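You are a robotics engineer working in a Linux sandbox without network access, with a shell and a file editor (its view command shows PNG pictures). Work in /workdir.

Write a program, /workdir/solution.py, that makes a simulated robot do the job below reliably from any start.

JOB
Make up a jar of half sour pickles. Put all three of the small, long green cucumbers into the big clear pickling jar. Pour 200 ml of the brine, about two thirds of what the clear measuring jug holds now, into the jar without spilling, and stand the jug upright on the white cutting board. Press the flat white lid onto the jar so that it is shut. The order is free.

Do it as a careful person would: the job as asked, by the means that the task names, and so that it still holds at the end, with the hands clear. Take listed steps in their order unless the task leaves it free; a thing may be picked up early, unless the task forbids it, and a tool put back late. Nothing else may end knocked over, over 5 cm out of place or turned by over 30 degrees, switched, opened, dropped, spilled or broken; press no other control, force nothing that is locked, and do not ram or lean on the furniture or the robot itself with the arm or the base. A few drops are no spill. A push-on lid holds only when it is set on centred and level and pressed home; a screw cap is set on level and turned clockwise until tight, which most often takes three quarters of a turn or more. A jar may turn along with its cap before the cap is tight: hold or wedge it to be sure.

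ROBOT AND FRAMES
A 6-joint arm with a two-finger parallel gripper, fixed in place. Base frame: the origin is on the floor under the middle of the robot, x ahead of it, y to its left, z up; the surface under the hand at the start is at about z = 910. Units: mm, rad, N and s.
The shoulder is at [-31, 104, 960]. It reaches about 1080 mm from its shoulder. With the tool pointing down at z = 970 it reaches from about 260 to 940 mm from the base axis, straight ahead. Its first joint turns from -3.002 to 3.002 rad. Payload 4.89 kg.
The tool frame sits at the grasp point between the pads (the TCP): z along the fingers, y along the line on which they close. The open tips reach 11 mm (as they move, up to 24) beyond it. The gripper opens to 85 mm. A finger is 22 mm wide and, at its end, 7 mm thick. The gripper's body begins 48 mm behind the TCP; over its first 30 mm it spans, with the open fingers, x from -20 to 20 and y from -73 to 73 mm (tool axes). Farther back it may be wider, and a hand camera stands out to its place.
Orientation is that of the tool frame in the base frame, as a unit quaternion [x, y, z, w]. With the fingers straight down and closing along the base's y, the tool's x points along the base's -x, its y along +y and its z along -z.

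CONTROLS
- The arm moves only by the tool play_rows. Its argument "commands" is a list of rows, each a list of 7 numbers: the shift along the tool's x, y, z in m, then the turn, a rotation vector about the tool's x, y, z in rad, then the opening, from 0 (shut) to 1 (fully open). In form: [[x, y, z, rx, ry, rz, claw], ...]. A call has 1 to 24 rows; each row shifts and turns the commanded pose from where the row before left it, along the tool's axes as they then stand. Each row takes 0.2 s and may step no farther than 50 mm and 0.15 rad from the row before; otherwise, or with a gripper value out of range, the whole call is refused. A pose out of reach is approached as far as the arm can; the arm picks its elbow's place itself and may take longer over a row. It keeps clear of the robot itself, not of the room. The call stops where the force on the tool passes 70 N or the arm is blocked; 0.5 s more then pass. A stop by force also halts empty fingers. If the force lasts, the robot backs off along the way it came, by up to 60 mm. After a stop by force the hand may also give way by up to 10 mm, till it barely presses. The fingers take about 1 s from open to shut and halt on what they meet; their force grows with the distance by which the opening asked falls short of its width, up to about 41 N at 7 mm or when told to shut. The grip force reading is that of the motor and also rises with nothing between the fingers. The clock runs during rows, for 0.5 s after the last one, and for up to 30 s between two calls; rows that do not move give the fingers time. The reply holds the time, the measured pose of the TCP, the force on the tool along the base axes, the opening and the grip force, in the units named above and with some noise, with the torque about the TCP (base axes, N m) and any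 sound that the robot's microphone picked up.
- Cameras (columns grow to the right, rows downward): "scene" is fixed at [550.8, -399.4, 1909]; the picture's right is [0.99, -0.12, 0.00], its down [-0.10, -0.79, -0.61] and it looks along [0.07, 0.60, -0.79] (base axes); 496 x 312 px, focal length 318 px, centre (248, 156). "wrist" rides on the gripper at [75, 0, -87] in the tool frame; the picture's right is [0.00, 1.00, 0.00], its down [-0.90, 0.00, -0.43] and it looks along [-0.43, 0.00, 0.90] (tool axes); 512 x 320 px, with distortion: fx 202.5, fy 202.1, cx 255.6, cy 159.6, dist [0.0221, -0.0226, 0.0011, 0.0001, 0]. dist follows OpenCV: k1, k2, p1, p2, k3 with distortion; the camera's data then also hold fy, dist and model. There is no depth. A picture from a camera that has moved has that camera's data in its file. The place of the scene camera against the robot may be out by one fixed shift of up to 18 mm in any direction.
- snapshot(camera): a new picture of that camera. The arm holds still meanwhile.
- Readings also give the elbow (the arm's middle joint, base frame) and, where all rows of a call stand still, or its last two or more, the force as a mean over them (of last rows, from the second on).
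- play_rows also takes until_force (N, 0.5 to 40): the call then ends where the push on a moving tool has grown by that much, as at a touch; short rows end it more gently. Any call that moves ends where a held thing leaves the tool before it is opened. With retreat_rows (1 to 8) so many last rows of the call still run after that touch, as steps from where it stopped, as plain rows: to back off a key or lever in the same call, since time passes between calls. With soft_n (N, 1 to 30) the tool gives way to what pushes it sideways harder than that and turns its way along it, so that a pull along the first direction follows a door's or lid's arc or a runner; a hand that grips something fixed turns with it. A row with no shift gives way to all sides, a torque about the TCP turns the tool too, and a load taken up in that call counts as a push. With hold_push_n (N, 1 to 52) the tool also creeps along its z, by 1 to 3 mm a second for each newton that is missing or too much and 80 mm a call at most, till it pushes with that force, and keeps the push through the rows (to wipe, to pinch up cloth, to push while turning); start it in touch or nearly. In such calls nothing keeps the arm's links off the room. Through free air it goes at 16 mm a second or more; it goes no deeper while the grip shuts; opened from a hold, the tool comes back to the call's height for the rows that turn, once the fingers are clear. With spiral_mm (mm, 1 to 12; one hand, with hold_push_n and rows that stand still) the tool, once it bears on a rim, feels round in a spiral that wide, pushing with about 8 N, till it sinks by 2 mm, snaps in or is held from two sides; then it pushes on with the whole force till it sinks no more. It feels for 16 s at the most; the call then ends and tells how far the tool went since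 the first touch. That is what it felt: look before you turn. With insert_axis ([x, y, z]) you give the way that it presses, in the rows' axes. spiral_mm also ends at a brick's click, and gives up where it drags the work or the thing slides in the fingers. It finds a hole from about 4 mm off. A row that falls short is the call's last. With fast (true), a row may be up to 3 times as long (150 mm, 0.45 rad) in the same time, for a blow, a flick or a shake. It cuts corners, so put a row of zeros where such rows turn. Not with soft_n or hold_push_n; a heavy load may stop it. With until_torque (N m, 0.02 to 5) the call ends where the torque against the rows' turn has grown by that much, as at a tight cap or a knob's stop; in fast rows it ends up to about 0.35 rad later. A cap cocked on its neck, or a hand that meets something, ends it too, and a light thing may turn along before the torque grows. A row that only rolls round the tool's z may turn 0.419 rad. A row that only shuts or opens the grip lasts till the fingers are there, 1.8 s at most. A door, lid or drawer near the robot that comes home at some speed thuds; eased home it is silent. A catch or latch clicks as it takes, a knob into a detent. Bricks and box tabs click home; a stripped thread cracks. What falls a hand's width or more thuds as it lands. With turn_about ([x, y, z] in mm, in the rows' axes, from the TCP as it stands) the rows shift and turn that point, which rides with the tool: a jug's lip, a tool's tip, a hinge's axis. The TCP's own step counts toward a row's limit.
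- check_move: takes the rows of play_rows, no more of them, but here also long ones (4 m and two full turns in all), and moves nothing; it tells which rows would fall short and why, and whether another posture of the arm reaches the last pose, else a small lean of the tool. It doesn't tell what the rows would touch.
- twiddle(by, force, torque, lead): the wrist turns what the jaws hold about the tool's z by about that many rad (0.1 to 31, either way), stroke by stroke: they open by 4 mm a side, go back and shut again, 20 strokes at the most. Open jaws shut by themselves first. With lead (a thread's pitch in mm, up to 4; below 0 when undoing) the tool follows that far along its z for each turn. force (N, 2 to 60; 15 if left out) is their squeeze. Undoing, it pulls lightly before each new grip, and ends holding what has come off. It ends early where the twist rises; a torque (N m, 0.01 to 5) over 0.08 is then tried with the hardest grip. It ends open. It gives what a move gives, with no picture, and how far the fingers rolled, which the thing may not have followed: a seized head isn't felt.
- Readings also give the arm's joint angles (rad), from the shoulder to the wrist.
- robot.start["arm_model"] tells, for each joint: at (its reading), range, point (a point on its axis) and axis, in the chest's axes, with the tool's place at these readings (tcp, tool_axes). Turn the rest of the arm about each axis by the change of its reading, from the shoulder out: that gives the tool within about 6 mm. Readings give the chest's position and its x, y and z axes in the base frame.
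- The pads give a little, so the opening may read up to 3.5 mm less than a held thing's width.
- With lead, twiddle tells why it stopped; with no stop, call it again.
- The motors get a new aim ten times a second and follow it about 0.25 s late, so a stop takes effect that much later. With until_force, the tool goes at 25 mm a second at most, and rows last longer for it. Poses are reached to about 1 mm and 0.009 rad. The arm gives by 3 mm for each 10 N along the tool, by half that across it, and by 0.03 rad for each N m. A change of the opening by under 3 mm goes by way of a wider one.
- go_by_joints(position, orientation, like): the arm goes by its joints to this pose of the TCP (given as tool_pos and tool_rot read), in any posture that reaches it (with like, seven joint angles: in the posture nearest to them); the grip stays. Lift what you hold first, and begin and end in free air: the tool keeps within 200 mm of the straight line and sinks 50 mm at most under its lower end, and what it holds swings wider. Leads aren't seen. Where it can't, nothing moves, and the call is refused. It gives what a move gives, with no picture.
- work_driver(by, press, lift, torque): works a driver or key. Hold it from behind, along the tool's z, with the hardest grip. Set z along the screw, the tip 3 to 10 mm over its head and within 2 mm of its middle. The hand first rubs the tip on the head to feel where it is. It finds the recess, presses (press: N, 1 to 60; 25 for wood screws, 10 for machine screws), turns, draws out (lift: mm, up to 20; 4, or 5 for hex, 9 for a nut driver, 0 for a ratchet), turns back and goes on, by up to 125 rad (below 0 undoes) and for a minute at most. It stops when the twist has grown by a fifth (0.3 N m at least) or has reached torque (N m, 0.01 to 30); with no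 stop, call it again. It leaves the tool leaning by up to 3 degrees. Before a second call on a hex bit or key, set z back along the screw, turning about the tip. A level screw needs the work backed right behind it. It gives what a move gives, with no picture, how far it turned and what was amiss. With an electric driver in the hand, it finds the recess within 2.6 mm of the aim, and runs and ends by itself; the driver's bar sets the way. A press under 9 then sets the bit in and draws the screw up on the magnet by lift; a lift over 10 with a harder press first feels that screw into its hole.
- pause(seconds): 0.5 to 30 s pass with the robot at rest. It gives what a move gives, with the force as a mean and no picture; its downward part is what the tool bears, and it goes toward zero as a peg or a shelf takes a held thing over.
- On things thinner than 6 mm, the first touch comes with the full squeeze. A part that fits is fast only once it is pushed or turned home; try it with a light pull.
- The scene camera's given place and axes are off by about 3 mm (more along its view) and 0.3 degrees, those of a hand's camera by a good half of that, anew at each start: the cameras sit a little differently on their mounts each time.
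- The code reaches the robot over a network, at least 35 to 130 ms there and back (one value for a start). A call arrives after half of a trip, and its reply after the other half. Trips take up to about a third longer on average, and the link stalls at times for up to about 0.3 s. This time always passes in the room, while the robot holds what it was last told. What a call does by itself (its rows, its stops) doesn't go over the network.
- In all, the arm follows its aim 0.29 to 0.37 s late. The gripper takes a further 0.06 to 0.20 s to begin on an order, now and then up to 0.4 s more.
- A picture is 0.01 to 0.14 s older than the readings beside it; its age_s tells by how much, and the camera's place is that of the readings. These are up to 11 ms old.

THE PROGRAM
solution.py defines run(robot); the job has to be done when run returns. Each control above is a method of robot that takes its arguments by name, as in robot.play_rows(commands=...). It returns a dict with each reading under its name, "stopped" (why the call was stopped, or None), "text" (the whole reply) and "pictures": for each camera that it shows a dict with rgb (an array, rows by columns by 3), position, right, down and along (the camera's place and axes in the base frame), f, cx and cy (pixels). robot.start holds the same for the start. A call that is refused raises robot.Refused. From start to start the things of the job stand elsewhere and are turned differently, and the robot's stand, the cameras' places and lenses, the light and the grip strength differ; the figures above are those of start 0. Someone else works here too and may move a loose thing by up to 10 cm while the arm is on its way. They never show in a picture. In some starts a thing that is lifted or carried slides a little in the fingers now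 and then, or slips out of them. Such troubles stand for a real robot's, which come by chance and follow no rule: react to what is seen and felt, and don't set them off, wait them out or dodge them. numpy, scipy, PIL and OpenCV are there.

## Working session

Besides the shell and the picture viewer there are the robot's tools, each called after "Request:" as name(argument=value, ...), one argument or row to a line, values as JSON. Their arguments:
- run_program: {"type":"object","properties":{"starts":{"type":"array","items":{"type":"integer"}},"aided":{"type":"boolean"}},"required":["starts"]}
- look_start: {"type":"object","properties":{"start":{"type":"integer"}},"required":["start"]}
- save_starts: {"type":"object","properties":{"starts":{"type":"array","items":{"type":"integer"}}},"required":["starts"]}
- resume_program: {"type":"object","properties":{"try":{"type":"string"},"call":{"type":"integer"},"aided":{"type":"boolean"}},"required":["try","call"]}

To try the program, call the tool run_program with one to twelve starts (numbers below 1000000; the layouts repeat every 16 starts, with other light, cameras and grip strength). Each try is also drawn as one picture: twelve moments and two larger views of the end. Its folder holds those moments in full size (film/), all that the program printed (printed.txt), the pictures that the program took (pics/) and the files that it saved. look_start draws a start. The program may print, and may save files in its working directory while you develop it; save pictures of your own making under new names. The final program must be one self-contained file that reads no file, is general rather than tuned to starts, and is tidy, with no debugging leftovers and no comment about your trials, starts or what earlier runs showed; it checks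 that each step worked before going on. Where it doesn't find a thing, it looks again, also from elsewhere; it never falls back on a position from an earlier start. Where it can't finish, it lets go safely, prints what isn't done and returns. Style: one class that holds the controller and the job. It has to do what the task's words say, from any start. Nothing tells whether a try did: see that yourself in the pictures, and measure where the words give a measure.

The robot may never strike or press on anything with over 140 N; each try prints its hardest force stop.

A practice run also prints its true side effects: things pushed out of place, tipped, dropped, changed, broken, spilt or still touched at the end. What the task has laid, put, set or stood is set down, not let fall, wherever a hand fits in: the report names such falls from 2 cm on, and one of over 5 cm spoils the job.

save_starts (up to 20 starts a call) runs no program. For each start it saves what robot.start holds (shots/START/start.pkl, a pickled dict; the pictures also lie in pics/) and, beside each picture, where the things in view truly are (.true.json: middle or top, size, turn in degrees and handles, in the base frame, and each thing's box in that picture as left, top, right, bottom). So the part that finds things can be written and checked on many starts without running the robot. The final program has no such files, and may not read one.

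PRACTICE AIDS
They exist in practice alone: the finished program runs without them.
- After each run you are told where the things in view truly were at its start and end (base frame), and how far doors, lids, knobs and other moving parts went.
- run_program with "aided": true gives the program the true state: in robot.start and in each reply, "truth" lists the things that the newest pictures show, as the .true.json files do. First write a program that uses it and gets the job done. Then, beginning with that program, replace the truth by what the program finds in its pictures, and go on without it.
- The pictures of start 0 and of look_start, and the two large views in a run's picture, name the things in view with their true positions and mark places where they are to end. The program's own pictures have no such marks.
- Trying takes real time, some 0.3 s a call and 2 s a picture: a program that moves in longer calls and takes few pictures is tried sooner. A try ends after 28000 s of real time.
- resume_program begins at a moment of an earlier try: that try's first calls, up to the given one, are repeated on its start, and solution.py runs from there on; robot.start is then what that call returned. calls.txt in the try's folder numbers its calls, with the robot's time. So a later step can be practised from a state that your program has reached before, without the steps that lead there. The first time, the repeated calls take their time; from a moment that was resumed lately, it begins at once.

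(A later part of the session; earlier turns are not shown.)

```bash
cd /workdir && ls && wc -l src/*.py && cat src/00_head.py src/10_motion.py
```

```text
__pycache__
data.py
dev_base.py
e1.py
e10.py
e2.py
e3.py
e4.py
e5.py
e6.py
e7.py
e8.py
e9.py
full.py
geo.py
mk.sh
mock.py
mounts.pkl
old
per.py
pics
runs
sheet.py
shots
solution.py
src
start0
t1.py
t2.py
t3.py
t4.py
t5.py
v
xlib.py
  109 src/00_head.py
  253 src/10_motion.py
  261 src/15_see.py
  109 src/20_look.py
   94 src/30_cucumbers.py
  164 src/40_jug.py
  194 src/50_lid.py
   46 src/60_job.py
 1230 total
"""Makes up a jar of half sour pickles: cucumbers in, 200 ml of brine, jug on the board, lid on.

Lengths are in mm, forces in N, and all places are in the robot's base frame. A pose is a pair of the
TCP's place and the tool's axes (as columns). The place of a thing is the middle of its foot.
"""
import itertools

import cv2
import numpy as np
from scipy import ndimage, optimize
from scipy.spatial.transform import Rotation

UP = np.array([0.0, 0.0, 1.0])

# The arm and the hand.
SHOULDER = np.array([60.0, 0.0, 960.0])
UPPER_ARM, FOREARM, WRIST_SIDE, WRIST_LINK, HAND = 425.0, 392.0, 134.0, 100.0, 242.1
JOINT_LOW = np.array([-2.9, -1.55, 0.3, -1.05, -2.85, -2.95])
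JOINT_HIGH = np.array([2.9, 1.85, 2.75, 4.6, 2.85, 2.95])
OPENING, SHUT_TIPS = 85.0, 24.0
CAMERA_AT, CAMERA_LEAN = np.array([75.0, 0.0, -87.0]), 0.4443

# The things of the job.
COUNTER_Z, BOARD_Z, BOARD_SIZE = 910.0, 920.0, (400.0, 290.0)
JAR_HEIGHT, JAR_MOUTH, JAR_BEAD, JAR_BODY = 190.0, 51.3, 57.5, 76.0
JUG_HEIGHT, JUG_RIM, JUG_SPOUT = 145.0, 58.5, 71.0
JUG_HANDLE = np.array([-96.0, 0.0, 100.0])
LID_RADIUS, LID_HEIGHT, LID_PLATE = 62.5, 12.0, 5.0
CUCUMBERS, CUCUMBER_RADIUS, CUCUMBER_GRIP = 3, 15.0, 12.0
BRINE_ML, NEWTON_PER_ML, ML_PER_DEGREE = 200.0, 0.01, 15.0

# The least scores at which a thing counts as seen.
BOARD_SEEN, JAR_SEEN, JUG_SEEN, LID_SEEN = 0.2, 0.58, 0.48, 0.27

# The kitchen, as boxes (along the counter, into it, up) about the middle of the cutting board.
FAR, FRONT = 5000.0, -432.0
KEEP_OUT = np.array([
    [[-FAR, FRONT - 6, 0], [FAR, FAR, COUNTER_Z]],   # counter
    [[-FAR, FRONT - 18, 0], [FAR, FAR, 830]],        # drawers and their handles
    [[910, -FAR, 0], [FAR, FAR, FAR]],               # side wall
    [[-45, 105, 1390], [FAR, FAR, FAR]],             # wall cabinet
    [[240, 185, 0], [FAR, FAR, 1130]],               # appliances
    [[720, 185, 0], [FAR, FAR, FAR]],                # blender
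    [[-FAR, 250, 0], [FAR, FAR, 1150]],              # groceries
    [[-FAR, 165, 0], [FAR, FAR, 955]],               # small things behind the board
    [[-320, -170, 0], [-225, FAR, 985]],             # paper towels
    [[-FAR, -120, 0], [-320, FAR, 1040]],            # bowl
    [[150, -330, 0], [FAR, FAR, 1105]],              # where jar and jug may be, while they are not found
], float)


def unit(vector):
    return vector / np.linalg.norm(vector, axis=-1, keepdims=True)


def heading(angle):
    """The level unit vector at this angle from the base's x; for several angles, one in each row."""
    return np.stack([np.cos(angle), np.sin(angle), 0.0 * angle], axis=-1)


def compass(count):
    """So many angles, evenly round the circle."""
    return np.linspace(-np.pi, np.pi, count, endpoint=False)


def bearing(vector):
    return float(np.arctan2(vector[1], vector[0]))


def wrap(angle):
    return (angle + np.pi) % (2 * np.pi) - np.pi


def at_height(point, z):
    return np.array([point[0], point[1], z], float)


def apart(a, b):
    """The level distance between two places."""
    return float(np.hypot(a[0] - b[0], a[1] - b[1]))


def turn(axis, angle):
    return Rotation.from_rotvec(np.multiply.outer(angle, axis)).as_matrix()


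def tool_axes(z, y):
    """The tool's axes with the fingers along z, closing as nearly along y as can be."""
    z = unit(z)
    y = unit(y - z * np.sum(y * z, axis=-1, keepdims=True))
    return np.stack([np.cross(y, z), y, z], axis=-1)


def shifted(pose, shift):
    return pose[0] + shift, pose[1]


def subdivide(poses, stride, swing):
    """The places and the axes, in steps no longer than these, of straight ways through the poses."""
    places, axes = [poses[0][0][None]], [poses[0][1][None]]
    for (pos, rot), (next_pos, next_rot) in zip(poses, poses[1:]):
        twist = Rotation.from_matrix(rot.T @ next_rot).as_rotvec()
        steps = int(max(1, np.ceil(np.linalg.norm(next_pos - pos) / stride), np.ceil(np.linalg.norm(twist) / swing)))
        shares = np.arange(1, steps + 1) / steps
        places.append(pos + np.outer(shares, next_pos - pos))
        axes.append(rot @ turn(twist, shares))
    return np.concatenate(places), np.concatenate(axes)


class PickleJob:
    """The controller, the eyes and the job."""

    def __init__(self, robot):
        self.robot = robot
        self.random = np.random.default_rng(0)
        self.claw = 1.0
        self.mount = np.zeros(6)
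        self.white = 0.0
        self.board = self.along = self.into = None
        self.jar = self.jug = self.spout = self.lid = None
        self.cucumbers = []
        self.unsure = True
        self.load = np.zeros((0, 4))
        self.home = None
        self.inside = 0
        self.full_weight = None
        self.poured = 0.0
        self.note(robot.start)

    # ------------------------------------------------------------------ the arm's geometry

    @staticmethod
    def joints_for(pos, rot, hand=1):
        """The six joint angles for a pose or for rows of poses, nan out of reach. hand picks the wrist's posture."""
        x, y, z = np.moveaxis(rot, -1, 0)
        wrist = pos - HAND * z - SHOULDER
        radius = np.maximum(np.hypot(wrist[..., 0], wrist[..., 1]), WRIST_SIDE)
        pan = np.arctan2(wrist[..., 1], wrist[..., 0]) - np.arcsin(WRIST_SIDE / radius)
        out, side = heading(pan), heading(pan + np.pi / 2)
        yaw = hand * np.arccos(np.clip((z * side).sum(-1), -1, 1))
        pitch = np.arctan2(-hand * (z * out).sum(-1), -hand * z[..., 2])
        link = out * np.cos(pitch)[..., None] - UP * np.sin(pitch)[..., None]
        cuff = wrist - WRIST_LINK * link
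        reach, rise = (cuff * out).sum(-1), cuff[..., 2]
        bend = np.clip((reach ** 2 + rise ** 2 - UPPER_ARM ** 2 - FOREARM ** 2) / (2 * UPPER_ARM * FOREARM), -1, 1)
        elbow = np.arccos(bend)
        lift = np.arctan2(reach, rise) - np.arctan2(FOREARM * np.sin(elbow), UPPER_ARM + FOREARM * bend)
        flex = (lift + elbow - pitch + 1.33) % (2 * np.pi) - 1.33
        roll = np.arctan2((y * link).sum(-1), -(x * link).sum(-1))
        joints = np.stack([pan, lift, elbow, flex, yaw, roll], axis=-1)
        fine = np.all((joints > JOINT_LOW) & (joints < JOINT_HIGH), axis=-1) & (radius > WRIST_SIDE + 60)
        return np.where(fine[..., None], joints, np.nan)

    @staticmethod
    def chain(joints):
        """For rows of joint angles: the TCP, the tool's axes, and the middles and radii of balls that cover the arm."""
        pan, lift, elbow, flex, yaw, roll = np.atleast_2d(joints).T[:, :, None]
        out, side = heading(pan[:, 0]), heading(pan[:, 0] + np.pi / 2)
        knee = SHOULDER + UPPER_ARM * (out * np.sin(lift) + UP * np.cos(lift))
        cuff = knee + FOREARM * (out * np.sin(lift + elbow) + UP * np.cos(lift + elbow))
        pitch = lift + elbow - flex
        link = out * np.cos(pitch) - UP * np.sin(pitch)
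        wrist = cuff + WRIST_SIDE * side + WRIST_LINK * link
        z = side * np.cos(yaw) - (UP * np.cos(pitch) + out * np.sin(pitch)) * np.sin(yaw)
        x = -link * np.cos(roll) - np.cross(z, link) * np.sin(roll)
        balls = [(SHOULDER + s * (knee - SHOULDER) + 138 * side, 62) for s in np.linspace(0, 1, 7)]
        balls += [(knee + s * (cuff - knee) + 7 * side, 62 - 15 * s) for s in np.linspace(0, 1, 8)]
        balls += [(cuff + s * side, 52) for s in (-25, 60)]
        balls += [(wrist + s * link, 52) for s in (-125, -75, -25, 25)]
        balls += [(wrist + s * z, 48) for s in (-25, 35, 75)]
        middles, radii = zip(*balls)
        rot = np.stack([x, np.cross(z, x), z], axis=2)
        return wrist + HAND * z, rot, np.stack(middles, axis=1), np.array(radii, float)

    @staticmethod
    def hand_balls(width, fingers):
        """Balls (x, y, z, radius) in the tool frame that cover the hand."""
        balls = [[0, 0, -125, 42], [0, 0, -90, 40], [82, 0, -100, 30], [55, 0, -125, 22], [-50, 0, -115, 32]]
        for sign in (-1, 1):
            balls += [[0, sign * 50, -72, 22], [0, sign * (22 + 0.4 * width), -42, 20]]
            if fingers:
                balls += [[0, sign * (width / 2), z, 11] for z in (-15, 0, 13 - 0.13 * width)]
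        return np.array(balls, float)

    def posts(self, ignore, spare):
        """The upright cylinders (x, y, top, radius) of what stands about, with room to spare for jar and jug."""
        posts = [[0, 0, 850, 225], [SHOULDER[0], 0, 1030, 70]]
        if self.jar is not None and "jar" not in ignore:
            posts.append([*self.jar[:2], self.jar[2] + JAR_HEIGHT + LID_PLATE, LID_RADIUS + spare])
            posts.append([*self.jar[:2], self.jar[2] + JAR_HEIGHT - 42, JAR_BODY + spare])
        if self.jug is not None and "jug" not in ignore:
            for offset, radius in ((0, JUG_RIM + 3), (50, 23), (-80, 24)):
                posts.append([*(self.jug + offset * heading(self.spout))[:2], self.jug[2] + JUG_HEIGHT, radius + spare])
        if self.lid is not None and "lid" not in ignore:
            posts.append([*self.lid[:2], self.lid[2] + LID_HEIGHT, LID_RADIUS])
        for (middle, angle), offset in itertools.product(self.cucumbers, (-30, -10, 10, 30)):
            posts.append([*(middle + offset * heading(angle))[:2], middle[2] + CUCUMBER_RADIUS, CUCUMBER_RADIUS])
        return np.array(posts, float)

    def gaps(self, middles, radii, ignore=(), spare=0):
        """How far each ball keeps from the kitchen and the things in it."""
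        posts = self.posts(ignore, spare)
        beside = np.linalg.norm(middles[..., None, :2] - posts[:, :2], axis=-1) - posts[:, 3]
        outside = [np.stack([beside, middles[..., None, 2] - posts[:, 2], 0 * beside - FAR], axis=-1)]
        if self.board is not None:
            boxes = KEEP_OUT if self.unsure else KEEP_OUT[:-1]
            local = (middles - at_height(self.board, 0)) @ np.column_stack([self.along, self.into, UP])
            outside.append(np.maximum(boxes[:, 0] - local[..., None, :], local[..., None, :] - boxes[:, 1]))
        outside = np.concatenate(outside, axis=-2)
        distance = np.linalg.norm(np.maximum(outside, 0), axis=-1) + np.minimum(outside.max(axis=-1), 0)
        return distance.min(axis=-1) - radii

    def clearance(self, joints, width=None, load=None, fingers=True, ignore=(), spare=0):
        """For rows of joint angles: the least gap between robot and surroundings, or between hand and arm."""
        pos, rot, arm, arm_radii = self.chain(joints)
        hand = self.hand_balls(self.width if width is None else width, fingers)
        hand = np.vstack([hand, self.load if load is None else load])
        middles = pos[:, None] + np.einsum("nij,kj->nki", rot, hand[:, :3])
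        own = np.linalg.norm(middles[:, :, None] - arm[:, None, :16], axis=-1) - hand[:, 3, None] - arm_radii[:16]
        return np.minimum.reduce([self.gaps(arm[:, 3:], arm_radii[3:], spare=spare).min(axis=1),
                                  self.gaps(middles, hand[:, 3], ignore, spare).min(axis=1), own.min(axis=(1, 2))])

    def track(self, poses, start=None):
        """The joint angles along straight ways through the poses, or None if the arm cannot follow smoothly."""
        places, axes = subdivide(poses, 30, 0.1)
        postures = np.nan_to_num(np.stack([self.joints_for(places, axes, hand) for hand in (1, -1)], axis=1), nan=99)
        joints = [postures[0, 0] if start is None else start]
        for choices in postures:
            steps = np.abs(choices - joints[-1]).max(axis=1)
            if steps.min() > 0.4 or choices[steps.argmin(), 0] == 99:
                return None
            joints.append(choices[steps.argmin()])
        return np.array(joints[1:])

    def room_along(self, poses, start=None, **how):
        """The least clearance on straight ways through the poses; -inf if the arm cannot follow."""
        joints = self.track(poses, start)
        return -np.inf if joints is None else float(self.clearance(joints, **how).min())

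    def keeps_clear(self, joints, margin, **how):
        """Whether a way in joint angles keeps the margin, or near its ends as much as these have."""
        ends = joints[[0, -1]]
        need = np.minimum(self.clearance(ends, **how) - 3 + 100 * np.abs(joints[:, None] - ends).max(axis=2), margin)
        return all(np.all(self.clearance(joints[k::4], **how) >= need[k::4].min(axis=1))
                   for k in range(min(4, len(joints))))

    def joint_way(self, goal):
        """Joint angles at the corners of a free way to the goal, wide of jar and jug where it can be; or None."""
        ends = np.array([self.joints, goal])
        spread = np.array([0.3, 0.4, 0.4, 0.6, 0.5, 0.4])
        for spare in [spare for spare in (100, 50) if self.clearance(ends, spare=spare).min() > 15] + [0]:
            for scale, stops in ((0, 0), (0.4, 1), (0.5, 2), (1.0, 1), (1.0, 2), (1.6, 2), (1.6, 3))[:4 if spare else 7]:
                count = 150 if stops else 1
                vias = ends[0] + np.sort(self.random.random((count, stops, 1)), axis=1) * (ends[1] - ends[0])
                vias += scale * (spread * self.random.normal(size=(count, stops, 6)) - [0, 0.25, 0, 0, 0, 0])
                ways = [np.vstack([ends[0], via, ends[1]]) for via in np.clip(vias, JOINT_LOW, JOINT_HIGH)]
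                for way in sorted(ways, key=lambda way: np.linalg.norm(np.diff(way, axis=0) / spread, axis=1).sum()):
                    legs = [np.linspace(a, b, 2 + int(np.abs(b - a).max() / 0.06)) for a, b in zip(way, way[1:])]
                    if self.keeps_clear(np.vstack(legs), 25, spare=spare):
                        return way
        return None

    def level_way(self, start, joints, goal, tries=60, **how):
        """Poses of a free way on which the tool only swings about the upright and leans as its ends do; or None."""
        short = wrap(bearing(goal[1][:, 2]) - bearing(start[1][:, 2]))
        lean = Rotation.from_matrix(start[1].T @ turn(UP, -short) @ goal[1]).as_rotvec()
        top = max(start[0][2], goal[0][2])
        for attempt, sweep in itertools.product(range(tries), (short, short - 2 * np.pi * np.sign(short))):
            wander = min(attempt / 20, 1)
            corners = np.array([at_height(start[0] + s * (goal[0] - start[0]), top) for s in (0.2, 0.9)])
            corners += wander * ([110, 110, 45] * self.random.normal(size=(2, 3)) + 20 * UP)
            shares = np.sort(np.clip([0.2, 0.9] + 0.35 * wander * self.random.normal(size=2), 0, 1))
            shares = np.interp(np.arange(19) / 6, range(4), [0, *shares, 1])
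            places = np.column_stack([np.interp(np.arange(19) / 6, range(4), axis)
                                      for axis in np.vstack([start[0], corners, goal[0]]).T])
            way = list(zip(places, turn(UP, sweep * shares) @ start[1] @ turn(lean, shares)))
            along = self.track(way, joints)
            if along is not None and self.keeps_clear(along, 22, **how):
                return way
        return None

    # ------------------------------------------------------------------ moving

    def note(self, reply):
        self.reply = reply
        self.pos = np.array(reply["tool_pos"], float)
        self.rot = Rotation.from_quat(reply["tool_rot"]).as_matrix()
        self.joints = np.delete(np.array(reply["joint angles"], float), 2)
        self.width = float(reply["grip_width"])
        return reply

    @property
    def pose(self):
        return self.pos, self.rot

    def follow(self, poses, stride=40.0, swing=0.12, touch=None):
        """Goes straight from pose to pose. With touch, it stops at that force and tells whether it did."""
        places, axes = subdivide([self.pose, *poses], stride, swing)
        shifts = np.einsum("nji,nj->ni", axes[:-1], np.diff(places, axis=0)) / 1000
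        twists = Rotation.from_matrix(axes[:-1].transpose(0, 2, 1) @ axes[1:]).as_rotvec()
        rows = np.column_stack([shifts, twists, np.full(len(shifts), self.claw)])
        for part in np.array_split(rows, int(np.ceil(len(rows) / 24))):
            options = {"until_force": touch} if touch else {}
            stopped = self.note(self.robot.play_rows(commands=part.tolist(), **options))["stopped"]
            if stopped and touch and "as was asked" in stopped:
                return True
            if stopped:
                raise RuntimeError(stopped)
        return False

    def move(self, pose, exact=False, **options):
        """Goes straight to a pose; with exact, it makes up for what it missed."""
        touched = self.follow([pose], **options)
        for _ in range(2 if exact and not touched else 0):
            if len(subdivide([self.pose, pose], 0.7, 0.005)[0]) > 2:
                self.follow([pose], stride=5)
        if not touched and len(subdivide([self.pose, pose], 12, 0.06)[0]) > 2:
            raise RuntimeError("the arm does not reach its goal")
        return touched

    def shift(self, by, **options):
        return self.move(shifted(self.pose, by), **options)

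    def travel(self, goal):
        """Goes to these joint angles by a way that keeps clear of everything."""
        for _ in range(3):
            way = self.joint_way(goal) if np.isfinite(goal).all() else None
            if way is None:
                raise RuntimeError("there is no free way for the arm")
            poses = []
            for a, b in zip(way, way[1:]):
                fine = len(subdivide(list(zip(*self.chain(np.linspace(a, b, 12))[:2])), 4, 0.012)[0])
                count = int(np.ceil(max(fine / 10, np.abs(b - a).max() / 0.13)))
                poses += zip(*self.chain(np.linspace(a, b, count + 1)[1:])[:2])
            self.follow(poses, stride=49, swing=0.148)
            if np.abs(self.joints - goal).max() < 0.15:
                return
        raise RuntimeError("the arm does not reach its goal")

    def carry(self, goal, **how):
        """Takes what the hand holds to a pose without tipping it."""
        way = self.level_way(self.pose, self.joints, goal, tries=300, **how)
        if way is None:
            raise RuntimeError("there is no free way for what the hand holds")
        self.follow(way[1:], stride=25, swing=0.08)
        self.move(goal, exact=True)

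    def set_width(self, width):
        self.claw = float(np.clip(width / OPENING, 0, 1))
        self.note(self.robot.play_rows(commands=[[0, 0, 0, 0, 0, 0, self.claw]]))

    def take(self, balls):
        """Notes that the hand now holds a thing, covered by these balls, and where it took it."""
        self.load, self.home = np.array(balls, float), self.pose

    def release(self, width):
        self.load, self.home = np.zeros((0, 4)), None
        self.set_width(width)

    def weigh(self, seconds):
        """The load that the hand bears, as a mean over some seconds."""
        return -float(self.note(self.robot.pause(seconds=seconds))["mean force"][2])
```

```bash
cd /workdir && cat src/15_see.py src/20_look.py
```

```text
    # ------------------------------------------------------------------ reading pictures

    def camera(self, picture):
        """The camera's place and its axes (as columns) for a picture, with the error of its mount taken out."""
        axes = np.column_stack([picture["right"], picture["down"], picture["along"]])
        return picture["position"] + axes @ self.mount[:3], axes @ Rotation.from_rotvec(self.mount[3:]).as_matrix()

    def project(self, picture, points):
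        """The columns and rows at which a picture shows these points; -9 for those out of its view."""
        eye, axes = self.camera(picture)
        x, y, depth = np.moveaxis((points - eye) @ axes, -1, 0)
        x, y = x / np.maximum(depth, 1e-3), y / np.maximum(depth, 1e-3)
        square = np.minimum(x * x + y * y, 9)
        k1, k2, p1, p2, k3 = picture["dist"]
        scale = 1 + square * (k1 + square * (k2 + square * k3))
        column = picture["cx"] + picture["f"] * (x * scale + 2 * p1 * x * y + p2 * (square + 2 * x * x))
        row = picture["cy"] + picture["fy"] * (y * scale + 2 * p2 * x * y + p1 * (square + 2 * y * y))
        return [np.where((square < 2.6) & (depth > 1), pixel, -9).astype(np.float32) for pixel in (column, row)]

    def develop(self, picture):
        """Adds a picture's lightness, paleness and greenness, as logarithms and blank where the hand is."""
        colour = np.log(picture["rgb"].astype(np.float32) + 6)
        rows, columns = np.indices(colour.shape[:2])
        right, down = (columns - picture["cx"]) / picture["f"], (rows - picture["cy"]) / picture["fy"]
        tip = 26 - 0.15 * self.width
        for face in (-13, 0, 14):
            depth = (CAMERA_AT[0] - face) / np.maximum(np.sin(CAMERA_LEAN) + down * np.cos(CAMERA_LEAN), 1e-3)
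            z = CAMERA_AT[2] + depth * (np.cos(CAMERA_LEAN) - down * np.sin(CAMERA_LEAN))
            beside = np.abs(depth * right) - self.width / 2
            colour[(z < -46) | ((z < tip) & (beside > -3) & (beside < 12 + 0.42 * (tip - z)))] = np.nan
        red, green, blue = np.moveaxis(colour - np.nanmedian(colour, axis=(0, 1)), -1, 0)
        return dict(picture, light=(red + green + blue) / 3, pale=blue - red, green=colour[..., 1] - colour[..., 0])

    def sample(self, picture, layer, points):
        """What a layer of a picture shows at an array (n, m, 3) of points; nan where it shows nothing."""
        return cv2.remap(picture[layer], *self.project(picture, points), cv2.INTER_LINEAR, borderValue=np.nan)

    @staticmethod
    def grid(middle, half, step):
        """A level square of points about middle; x grows with the columns and y with the rows."""
        ticks = step * np.arange(-(half // step), half // step + 1)
        return middle + np.stack([*np.meshgrid(ticks, ticks), np.zeros((len(ticks),) * 2)], axis=-1)

    @staticmethod
    def match(layer, kernel):
        """The kernel's response at each place of a layer, in which blanks count as nothing."""
        return cv2.filter2D(np.nan_to_num(layer).astype(np.float32), -1, kernel.astype(np.float32),
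                            borderType=cv2.BORDER_CONSTANT)

    def contrast(self, pictures, layer, outline, profile):
        """How well the pictures show a profile (weights by distance outward) across an outline.

        outline gives, for the camera's place, points along the outline and their outward normals.
        """
        offsets, weights = np.array(list(profile.items()), float).T
        steps = []
        for picture in pictures:
            points, normals = outline(picture["position"])
            steps.append(weights @ self.sample(picture, layer, points + offsets[:, None, None] * normals))
        seen = np.isfinite(steps).sum()
        return float(np.nansum(np.tanh(np.array(steps) / 0.6)) / max(seen, 0.7 * len(points)))

    @staticmethod
    def climb(score, start, steps):
        """The place near start where a score is highest, and that score."""
        simplex = np.vstack([np.zeros(len(start)), np.eye(len(start))])
        best = optimize.minimize(lambda x: -score(start + x * steps), simplex[0], method="Nelder-Mead",
                                 options={"initial_simplex": simplex, "xatol": 0.03, "fatol": 1.0})
        return start + best.x * steps, -float(best.fun)

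    def calibrate(self, pictures, middle):
        """Finds the error of the camera's mount: all pictures have to agree on the grain of the counter."""
        points = self.grid(at_height(middle, COUNTER_Z), 330, 1.5)
        views = []
        for picture in pictures:
            light = self.sample(picture, "light", points)
            grain = light - cv2.GaussianBlur(light, (15, 15), 4)
            views.append((picture, np.uint8(np.clip(128 + 200 * np.nan_to_num(grain), 0, 255)), np.isfinite(grain)))

        def effect(picture, spots):
            eye, axes = self.camera(picture)
            rays = spots - eye
            shifts = np.array([0 * rays + axis for axis in axes.T] + [np.cross(axis, rays) for axis in axes.T])
            return (shifts - rays * shifts[..., 2:] / rays[:, 2:])[..., :2].reshape(6, -1).T

        effects, misses = [np.zeros((0, 6))], [np.zeros(0)]
        for (a, grain_a, seen_a), (b, grain_b, seen_b) in itertools.combinations(views, 2):
            both = cv2.erode(np.uint8(seen_a & seen_b), np.ones((25, 25)))
            marks = cv2.goodFeaturesToTrack(grain_a, 150, 0.02, 14, mask=both)
            if marks is not None:
                moved, found, unlike = cv2.calcOpticalFlowPyrLK(grain_a, grain_b, marks, None, maxLevel=2)
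                good = (found[:, 0] > 0) & (unlike[:, 0] < 16)
                spots = points[0, 0] + 1.5 * np.pad(marks[good, 0], ((0, 0), (0, 1)))
                effects.append(effect(a, spots) - effect(b, spots))
                misses.append(1.5 * (moved - marks)[good].ravel())
        usual = np.array([2.0, 2.0, 2.0, 0.003, 0.003, 0.003])
        effects, misses = np.vstack(effects) * usual, np.concatenate(misses)
        error = np.zeros(6)
        for tolerance in np.geomspace(5, 0.4, 12):
            weights = 1 / (1 + ((effects @ error - misses) / tolerance) ** 2) ** 2
            pull = effects.T * weights @ misses - self.mount / usual
            error = np.linalg.solve(effects.T * weights @ effects + np.eye(6), pull)
        self.mount = self.mount + error * usual

    def spot_board(self, pictures):
        """The middle of the pale rectangle of the cutting board, the angle of its length, and how plain it is."""
        points = self.grid(np.array([500.0, 300.0, BOARD_Z]), 800, 8)
        pale = np.fmin.reduce([self.sample(picture, "pale", points) for picture in pictures])
        pale = np.clip(pale, 0, 0.3) - 0.15
        near, found = self.grid(np.zeros(3), 300, 8), []
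        for angle in np.arange(0, np.pi, 0.05):
            beyond = np.maximum(np.abs(near @ heading(angle)) - BOARD_SIZE[0] / 2,
                                np.abs(near @ heading(angle + np.pi / 2)) - BOARD_SIZE[1] / 2)
            fit = self.match(pale, 1.0 * ((beyond < 0) & (beyond > -60)) - 1.5 * ((beyond > 0) & (beyond < 30)))
            found.append((fit.max(), *points.reshape(-1, 3)[fit.argmax(), :2], angle))

        def edges(place):
            normals = np.repeat([heading(place[2] + k * np.pi / 2) for k in range(4)], 40, axis=0)
            sizes = np.repeat([BOARD_SIZE, BOARD_SIZE[::-1]] * 2, 40, axis=0)
            across = np.tile(np.linspace(-0.42, 0.42, 40), 4)[:, None] * np.cross(UP, normals)
            points = at_height(place, BOARD_Z) + normals * sizes[:, :1] / 2 + across * sizes[:, 1:]
            return self.contrast(pictures, "pale", lambda eye: (points, normals), {-6: 0.5, -2: 0.5, 2: -0.5, 6: -0.5})

        place, score = self.climb(edges, np.array(max(found)[1:]), np.array([6, 6, 0.025]))
        return at_height(place, BOARD_Z), place[2], score

    def peaks(self, fit, points, count):
        """The best few places of a map, each well apart from the others."""
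        places = []
        for _ in range(count):
            places.append(points.reshape(-1, 3)[fit.argmax()])
            fit = np.where(np.linalg.norm(points - places[-1], axis=-1) < 30, -np.inf, fit)
        return places

    def rings(self, pictures, middle, reach, radius, band, count):
        """The places, within reach of middle, where the pictures best show a dark level ring."""
        points, near = self.grid(middle, reach + radius + 8, 2), self.grid(np.zeros(3), radius + 8, 2)
        ring = np.clip((band - np.abs(np.linalg.norm(near, axis=-1) - radius)) / 2 + 0.5, 0, 1)
        ring, angle = ring / ring.sum(), 2 * np.arctan2(near[..., 1], near[..., 0])
        fit = cover = 0
        for picture in pictures:
            light = cv2.GaussianBlur(self.sample(picture, "light", points), (5, 5), 0.7)
            xx, yy, xy = [cv2.Sobel(light, -1, *order, ksize=3) for order in ((2, 0), (0, 2), (1, 1))]
            strength = np.hypot(xx - yy, 2 * xy)
            if np.isfinite(strength).any():
                weight = (xx + yy > 0) / (strength + np.nanmedian(strength) + 1e-6)
                fit += self.match((xx - yy) * weight, ring * np.cos(angle))
                fit += self.match(2 * xy * weight, ring * np.sin(angle))
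                cover += self.match(np.isfinite(strength), ring)
        within = np.linalg.norm(points - middle, axis=-1) <= reach
        return self.peaks(np.where(within, fit / np.sqrt(np.maximum(cover, 1)), -np.inf), points, count)

    def spot_jar(self, pictures, near, reach):
        """Likely places of the jar, best first, with their scores: its mouth shows a dark near lip."""
        rim = COUNTER_Z + JAR_HEIGHT

        def lip(place):
            def outline(eye):
                normals = heading(bearing(eye[:2] - place) + np.linspace(-1.25, 1.25, 50))
                return at_height(place, rim) + JAR_MOUTH * normals, normals
            return self.contrast(pictures, "light", outline, {-3.5: 0.5, -1.5: 0.5, 1.5: -0.5, 3.5: -0.5})

        found = [self.climb(lip, place[:2], np.array([2.0, 2.0]))
                 for place in self.rings(pictures, at_height(near, rim), reach, JAR_MOUTH + 2, 4, 5)]
        return sorted([(score, at_height(place, COUNTER_Z)) for place, score in found], key=lambda f: -f[0])

    def spot_jug(self, pictures, near, reach):
        """Likely places and spout angles of the jug, best first, with their scores: its rim is a dark line."""
        angles = compass(120)
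        radii = JUG_RIM + (JUG_SPOUT - JUG_RIM) / (1 + (angles / 0.29) ** 2) ** 1.3 * np.exp(-(angles / 0.6) ** 4)
        top = near[2] + JUG_HEIGHT

        def rim(place):
            normals = heading(place[2] + angles)
            points = at_height(place, top) + radii[:, None] * normals
            return self.contrast(pictures, "light", lambda eye: (points, normals), {-3.5: 0.5, 0: -1, 3.5: 0.5})

        found = []
        for place in self.rings(pictures, at_height(near, top), reach, JUG_RIM, 2, 5):
            place = self.climb(lambda xy: sum(rim([*xy, a]) for a in (0, 2, 4)), place[:2], np.array([1.5, 1.5]))[0]
            start = max(([*place, angle] for angle in angles[::2]), key=rim)
            place, score = self.climb(rim, np.array(start), np.array([1, 1, 0.04]))
            found.append((score, at_height(place, near[2]), wrap(place[2])))
        return sorted(found, key=lambda f: -f[0])

    def spot_lid(self, pictures, near, reach):
        """Likely places of the lid, a pale disc with its foot as high as near, best first, with their scores."""
        points = self.grid(near + LID_HEIGHT * UP, reach + 90, 4)
        radius = np.linalg.norm(self.grid(np.zeros(3), 84, 4), axis=-1)
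        pale = np.clip(np.fmin.reduce([self.sample(picture, "pale", points) for picture in pictures]), 0, 0.3) - 0.15
        fit = self.match(pale, 1.0 * (radius < LID_RADIUS) - 1.5 * (np.abs(radius - LID_RADIUS - 11) < 9))
        normals = heading(compass(90))

        def edge(place):
            def outline(eye):
                foot = at_height(place, near[2]) + LID_RADIUS * normals
                return foot + np.outer(((eye - foot) * normals).sum(axis=1) < 0, (LID_HEIGHT - 1) * UP), normals
            return self.contrast(pictures, "pale", outline, {-4: 0.5, -1.5: 0.5, 1.5: -0.5, 4: -0.5})

        fit[np.linalg.norm((points - near)[..., :2], axis=-1) > reach] = -np.inf
        found = [self.climb(edge, place[:2], np.array([3.0, 3.0])) for place in self.peaks(fit, points, 3)]
        return sorted([(score, at_height(place, near[2])) for place, score in found], key=lambda f: -f[0])

    def surface(self, place):
        """The height of the board or the counter at a place."""
        offset = at_height(place, BOARD_Z) - self.board
        on_board = abs(offset @ self.along) < BOARD_SIZE[0] / 2 and abs(offset @ self.into) < BOARD_SIZE[1] / 2
        return BOARD_Z if on_board else COUNTER_Z

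    def spot_cucumbers(self, picture, near, reach):
        """The middles and angles of the long, dark green things that lie about near."""
        points = self.grid(at_height(near, self.surface(near) + CUCUMBER_RADIUS), reach + 50, 1.5)
        green = cv2.GaussianBlur(self.sample(picture, "green", points), (5, 5), 1) - self.white
        light = self.sample(picture, "light", points)
        dark = light < np.percentile(np.nan_to_num(light), 90) - 0.35
        blobs = ndimage.binary_fill_holes(ndimage.binary_closing((green > 0.04) & dark, iterations=2))
        labels, count = ndimage.label(ndimage.binary_opening(blobs, iterations=4))
        found = []
        for blob in [labels == label for label in range(1, count + 1)]:
            spreads, axes = np.linalg.eigh(np.cov(points[blob][:, :2].T))
            width, length = np.sqrt(spreads * 13.5)
            middle = points[blob].mean(axis=0)
            whole = np.isfinite(green[ndimage.binary_dilation(blob, iterations=2)]).all()
            shaped = 55 < length < 125 and 18 < width < 50 and length > 1.6 * width
            if whole and shaped and green[blob].mean() > 0.08 and apart(middle, near) < reach:
                found.append((middle, bearing(axes[:, 1])))
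        return found

    def spot_edge(self, picture, near):
        """The point of the counter's front edge before near, where the grain ends, and how plain that is."""
        guess = at_height(near + self.into * (FRONT - (near - self.board) @ self.into), COUNTER_Z)
        depths, sides = np.arange(-40, 40, 0.5), np.arange(-110.0, 110.0)
        light = self.sample(picture, "light", guess + depths[:, None, None] * self.into + sides[:, None] * self.along)
        grain = np.log(np.ma.median(np.ma.masked_invalid(np.abs(light[:, 3:] - light[:, :-3])), axis=1) + 0.01)
        steps = np.nan_to_num(np.convolve(grain.filled(np.nan), np.repeat([1, -1], 12) / 12, "valid"))
        return guess + (depths[11 + steps.argmax()] - 1) * self.into, float(steps.max())

    def spot_held_lid(self, picture, middle, normal):
        """The middle and the upward normal, in the tool frame, of a lid that was pinched as given, and a score."""
        eye, axes = self.camera(picture)
        ring = LID_RADIUS * np.column_stack([np.cos(compass(48)), 0 * compass(48), np.sin(compass(48))])
        rims = np.vstack([ring + [0, sign * LID_HEIGHT / 2, 0] for sign in (-1, 1)])
        pinch = middle - [0, 0, LID_RADIUS]

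        def moved(slip, points):
            return pinch + [*slip[:2], 0] @ np.eye(3)[[0, 2, 1]] + (points - pinch) @ turn(slip[2:], 1.0).T

        def outline(slip):
            seen = (self.pos + moved(np.insert(slip, 3, 0), middle + rims) @ self.rot.T - eye) @ axes
            hull = cv2.convexHull(np.float32(150 * seen[:, :2] / seen[:, 2:]))[:, 0].astype(float)
            sides = np.roll(hull, -1, axis=0) - hull
            points = np.pad(hull + sides / 2, ((0, 0), (0, 1)), constant_values=150)
            normals = unit(np.column_stack([sides[:, 1], -sides[:, 0], np.zeros(len(hull))]))
            return self.contrast([picture], "pale", lambda _: (eye + points @ axes.T, normals @ axes.T),
                                 {-2.5: 0.5, -1: 0.5, 1: -0.5, 2.5: -0.5}) - 1e-4 * np.sum(slip[:2] ** 2)

        starts = [np.array([0, 0, tip * normal[1], 0]) for tip in np.arange(-0.08, 0.55, 0.03)]
        slip, score = self.climb(outline, max(starts, key=outline), np.array([3, 3, 0.02, 0.04]))
        slip = np.insert(slip, 3, 0)
        return moved(slip, middle), turn(slip[2:], 1.0) @ normal, score

    # ------------------------------------------------------------------ looking

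    def picture(self):
        """A picture of the hand's camera, once the arm has settled."""
        self.note(self.robot.pause(seconds=0.6))
        return self.develop(self.robot.snapshot(camera="wrist")["pictures"]["wrist"])

    @staticmethod
    def aimed(eye, point, top):
        """The tool's pose with the camera at eye, and point clear above the fingers in its picture."""
        frame = tool_axes(point - eye, np.cross(point - eye, top))
        rot = frame @ turn(np.array([0, 1, 0]), CAMERA_LEAN - 0.25)
        return eye - rot @ CAMERA_AT, rot

    def look_at(self, point, distance, others=(), lean=0.0, top=None):
        """A picture of a point from about this far and this lean off the upright, unlike the other pictures."""
        leans, sides, tops = np.array(list(itertools.product(lean + 0.17 * np.arange(6), compass(12), compass(12)))).T
        sights = UP * np.cos(leans)[:, None] + heading(sides) * np.sin(leans)[:, None]
        joints = self.joints_for(*self.aimed(point + distance * sights, point, heading(tops)))
        cost = leans + 0.15 * np.linalg.norm(joints - self.joints, axis=1) + 5.0 * (joints[:, 4] < 0.4)
        for other in others:
            cost += 2.0 * (sights @ unit(other["position"] - point) > np.cos(0.3))
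        if top is not None:
            cost += 0.6 * np.abs(wrap(tops - top))
        order = np.argsort(cost)[:np.isfinite(cost).sum()]
        for index in order:
            if self.clearance(joints[index], spare=40)[0] > 30:
                self.travel(joints[index])
                return self.picture()
        raise RuntimeError("there is no place to look from")

    def spot_on_counter(self, along, into, z=COUNTER_Z):
        return at_height(self.board + along * self.along + into * self.into, z)

    def find_board(self):
        """Looks over the counter from high above its front, till the cutting board shows how the kitchen lies."""
        pictures = []
        for angles in ((1.05, 0.65, 0.25), (0.85, 1.3, 0.45, -0.1)):
            for angle in angles:
                eye = at_height(SHOULDER + 480 * heading(angle), 1400)
                point = at_height(SHOULDER + 720 * heading(angle), COUNTER_Z)
                self.travel(self.joints_for(*self.aimed(eye, point, -heading(angle))))
                pictures.append(self.picture())
            if self.place_board(pictures):
                return pictures
        raise RuntimeError("the cutting board is not to be seen")

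    def place_board(self, pictures):
        board, angle, score = self.spot_board(pictures)
        if score > BOARD_SEEN:
            self.board, self.along = board, heading(angle) * np.sign(np.cross(UP, heading(angle)) @ board)
            self.into = np.cross(UP, self.along)
            greens = [self.sample(picture, "green", self.grid(board, 100, 10)) for picture in pictures]
            self.white = float(np.nanmedian(greens))
        return score > BOARD_SEEN

    def survey(self):
        """Pictures of the free part of the counter, with the camera turned differently for each."""
        pictures = []
        for k, (along, into) in enumerate(((350, -230), (350, 0), (620, 0), (650, -180), (520, -280))):
            point = self.spot_on_counter(along, into, 980) + [*self.random.normal(0, 15, 2), 0]
            pictures.append(self.look_at(point, 370, top=2.4 * k + 1))
        return pictures

    def find(self, name, spot, least, places, height, lean=0.0):
        """What a close look shows of a thing. It tries the given places first, then the whole counter."""
        for _ in range(3):
            for place in places:
                pictures = []
                for _ in range(3):
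                    pictures.append(self.look_at(place + height * UP, 240, pictures, lean))
                    score, *found = spot(pictures[-1:], place, 150)[0]
                    if score > least and apart(found[0], place) < 45:
                        self.unsure = self.jar is None or self.jug is None
                        return found
                    place = found[0] if score > 0.8 * least else place
            self.unsure = True
            places = [found[1] for found in spot(self.survey(), self.spot_on_counter(480, -100), 450)[:3]]
        raise RuntimeError(f"the {name} is not to be seen")

    def find_jar(self):
        self.jar, = self.find("jar", self.spot_jar, JAR_SEEN, [self.jar], JAR_HEIGHT, lean=0.42)

    def find_jug(self):
        self.jug, self.spout = self.find("jug", self.spot_jug, JUG_SEEN, [self.jug], JUG_HEIGHT)

    def find_lid(self):
        self.lid, = self.find("lid", self.spot_lid, LID_SEEN, [self.lid], LID_HEIGHT)

    def sees_jar(self, picture):
        """Whether a picture shows the jar; if so, its place is taken from it."""
        score, place = self.spot_jar([picture], self.jar, 130)[0]
        if score > JAR_SEEN:
            self.jar = place
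        return score > JAR_SEEN

    def get_bearings(self):
        """Finds the board, the error of the camera's mount, the jar, the jug and roughly the lid."""
        overview = self.find_board()
        pictures = overview + self.survey()
        middle = self.spot_on_counter(480, -100)
        self.calibrate(pictures, middle)
        self.place_board(overview)
        self.jar = self.spot_jar(pictures, middle, 420)[0][1]
        self.jug, self.spout = self.spot_jug(pictures, middle, 420)[0][1:]
        self.lid = self.spot_lid(pictures, middle, 450)[0][1]
        self.find_jug()
        self.find_jar()
```

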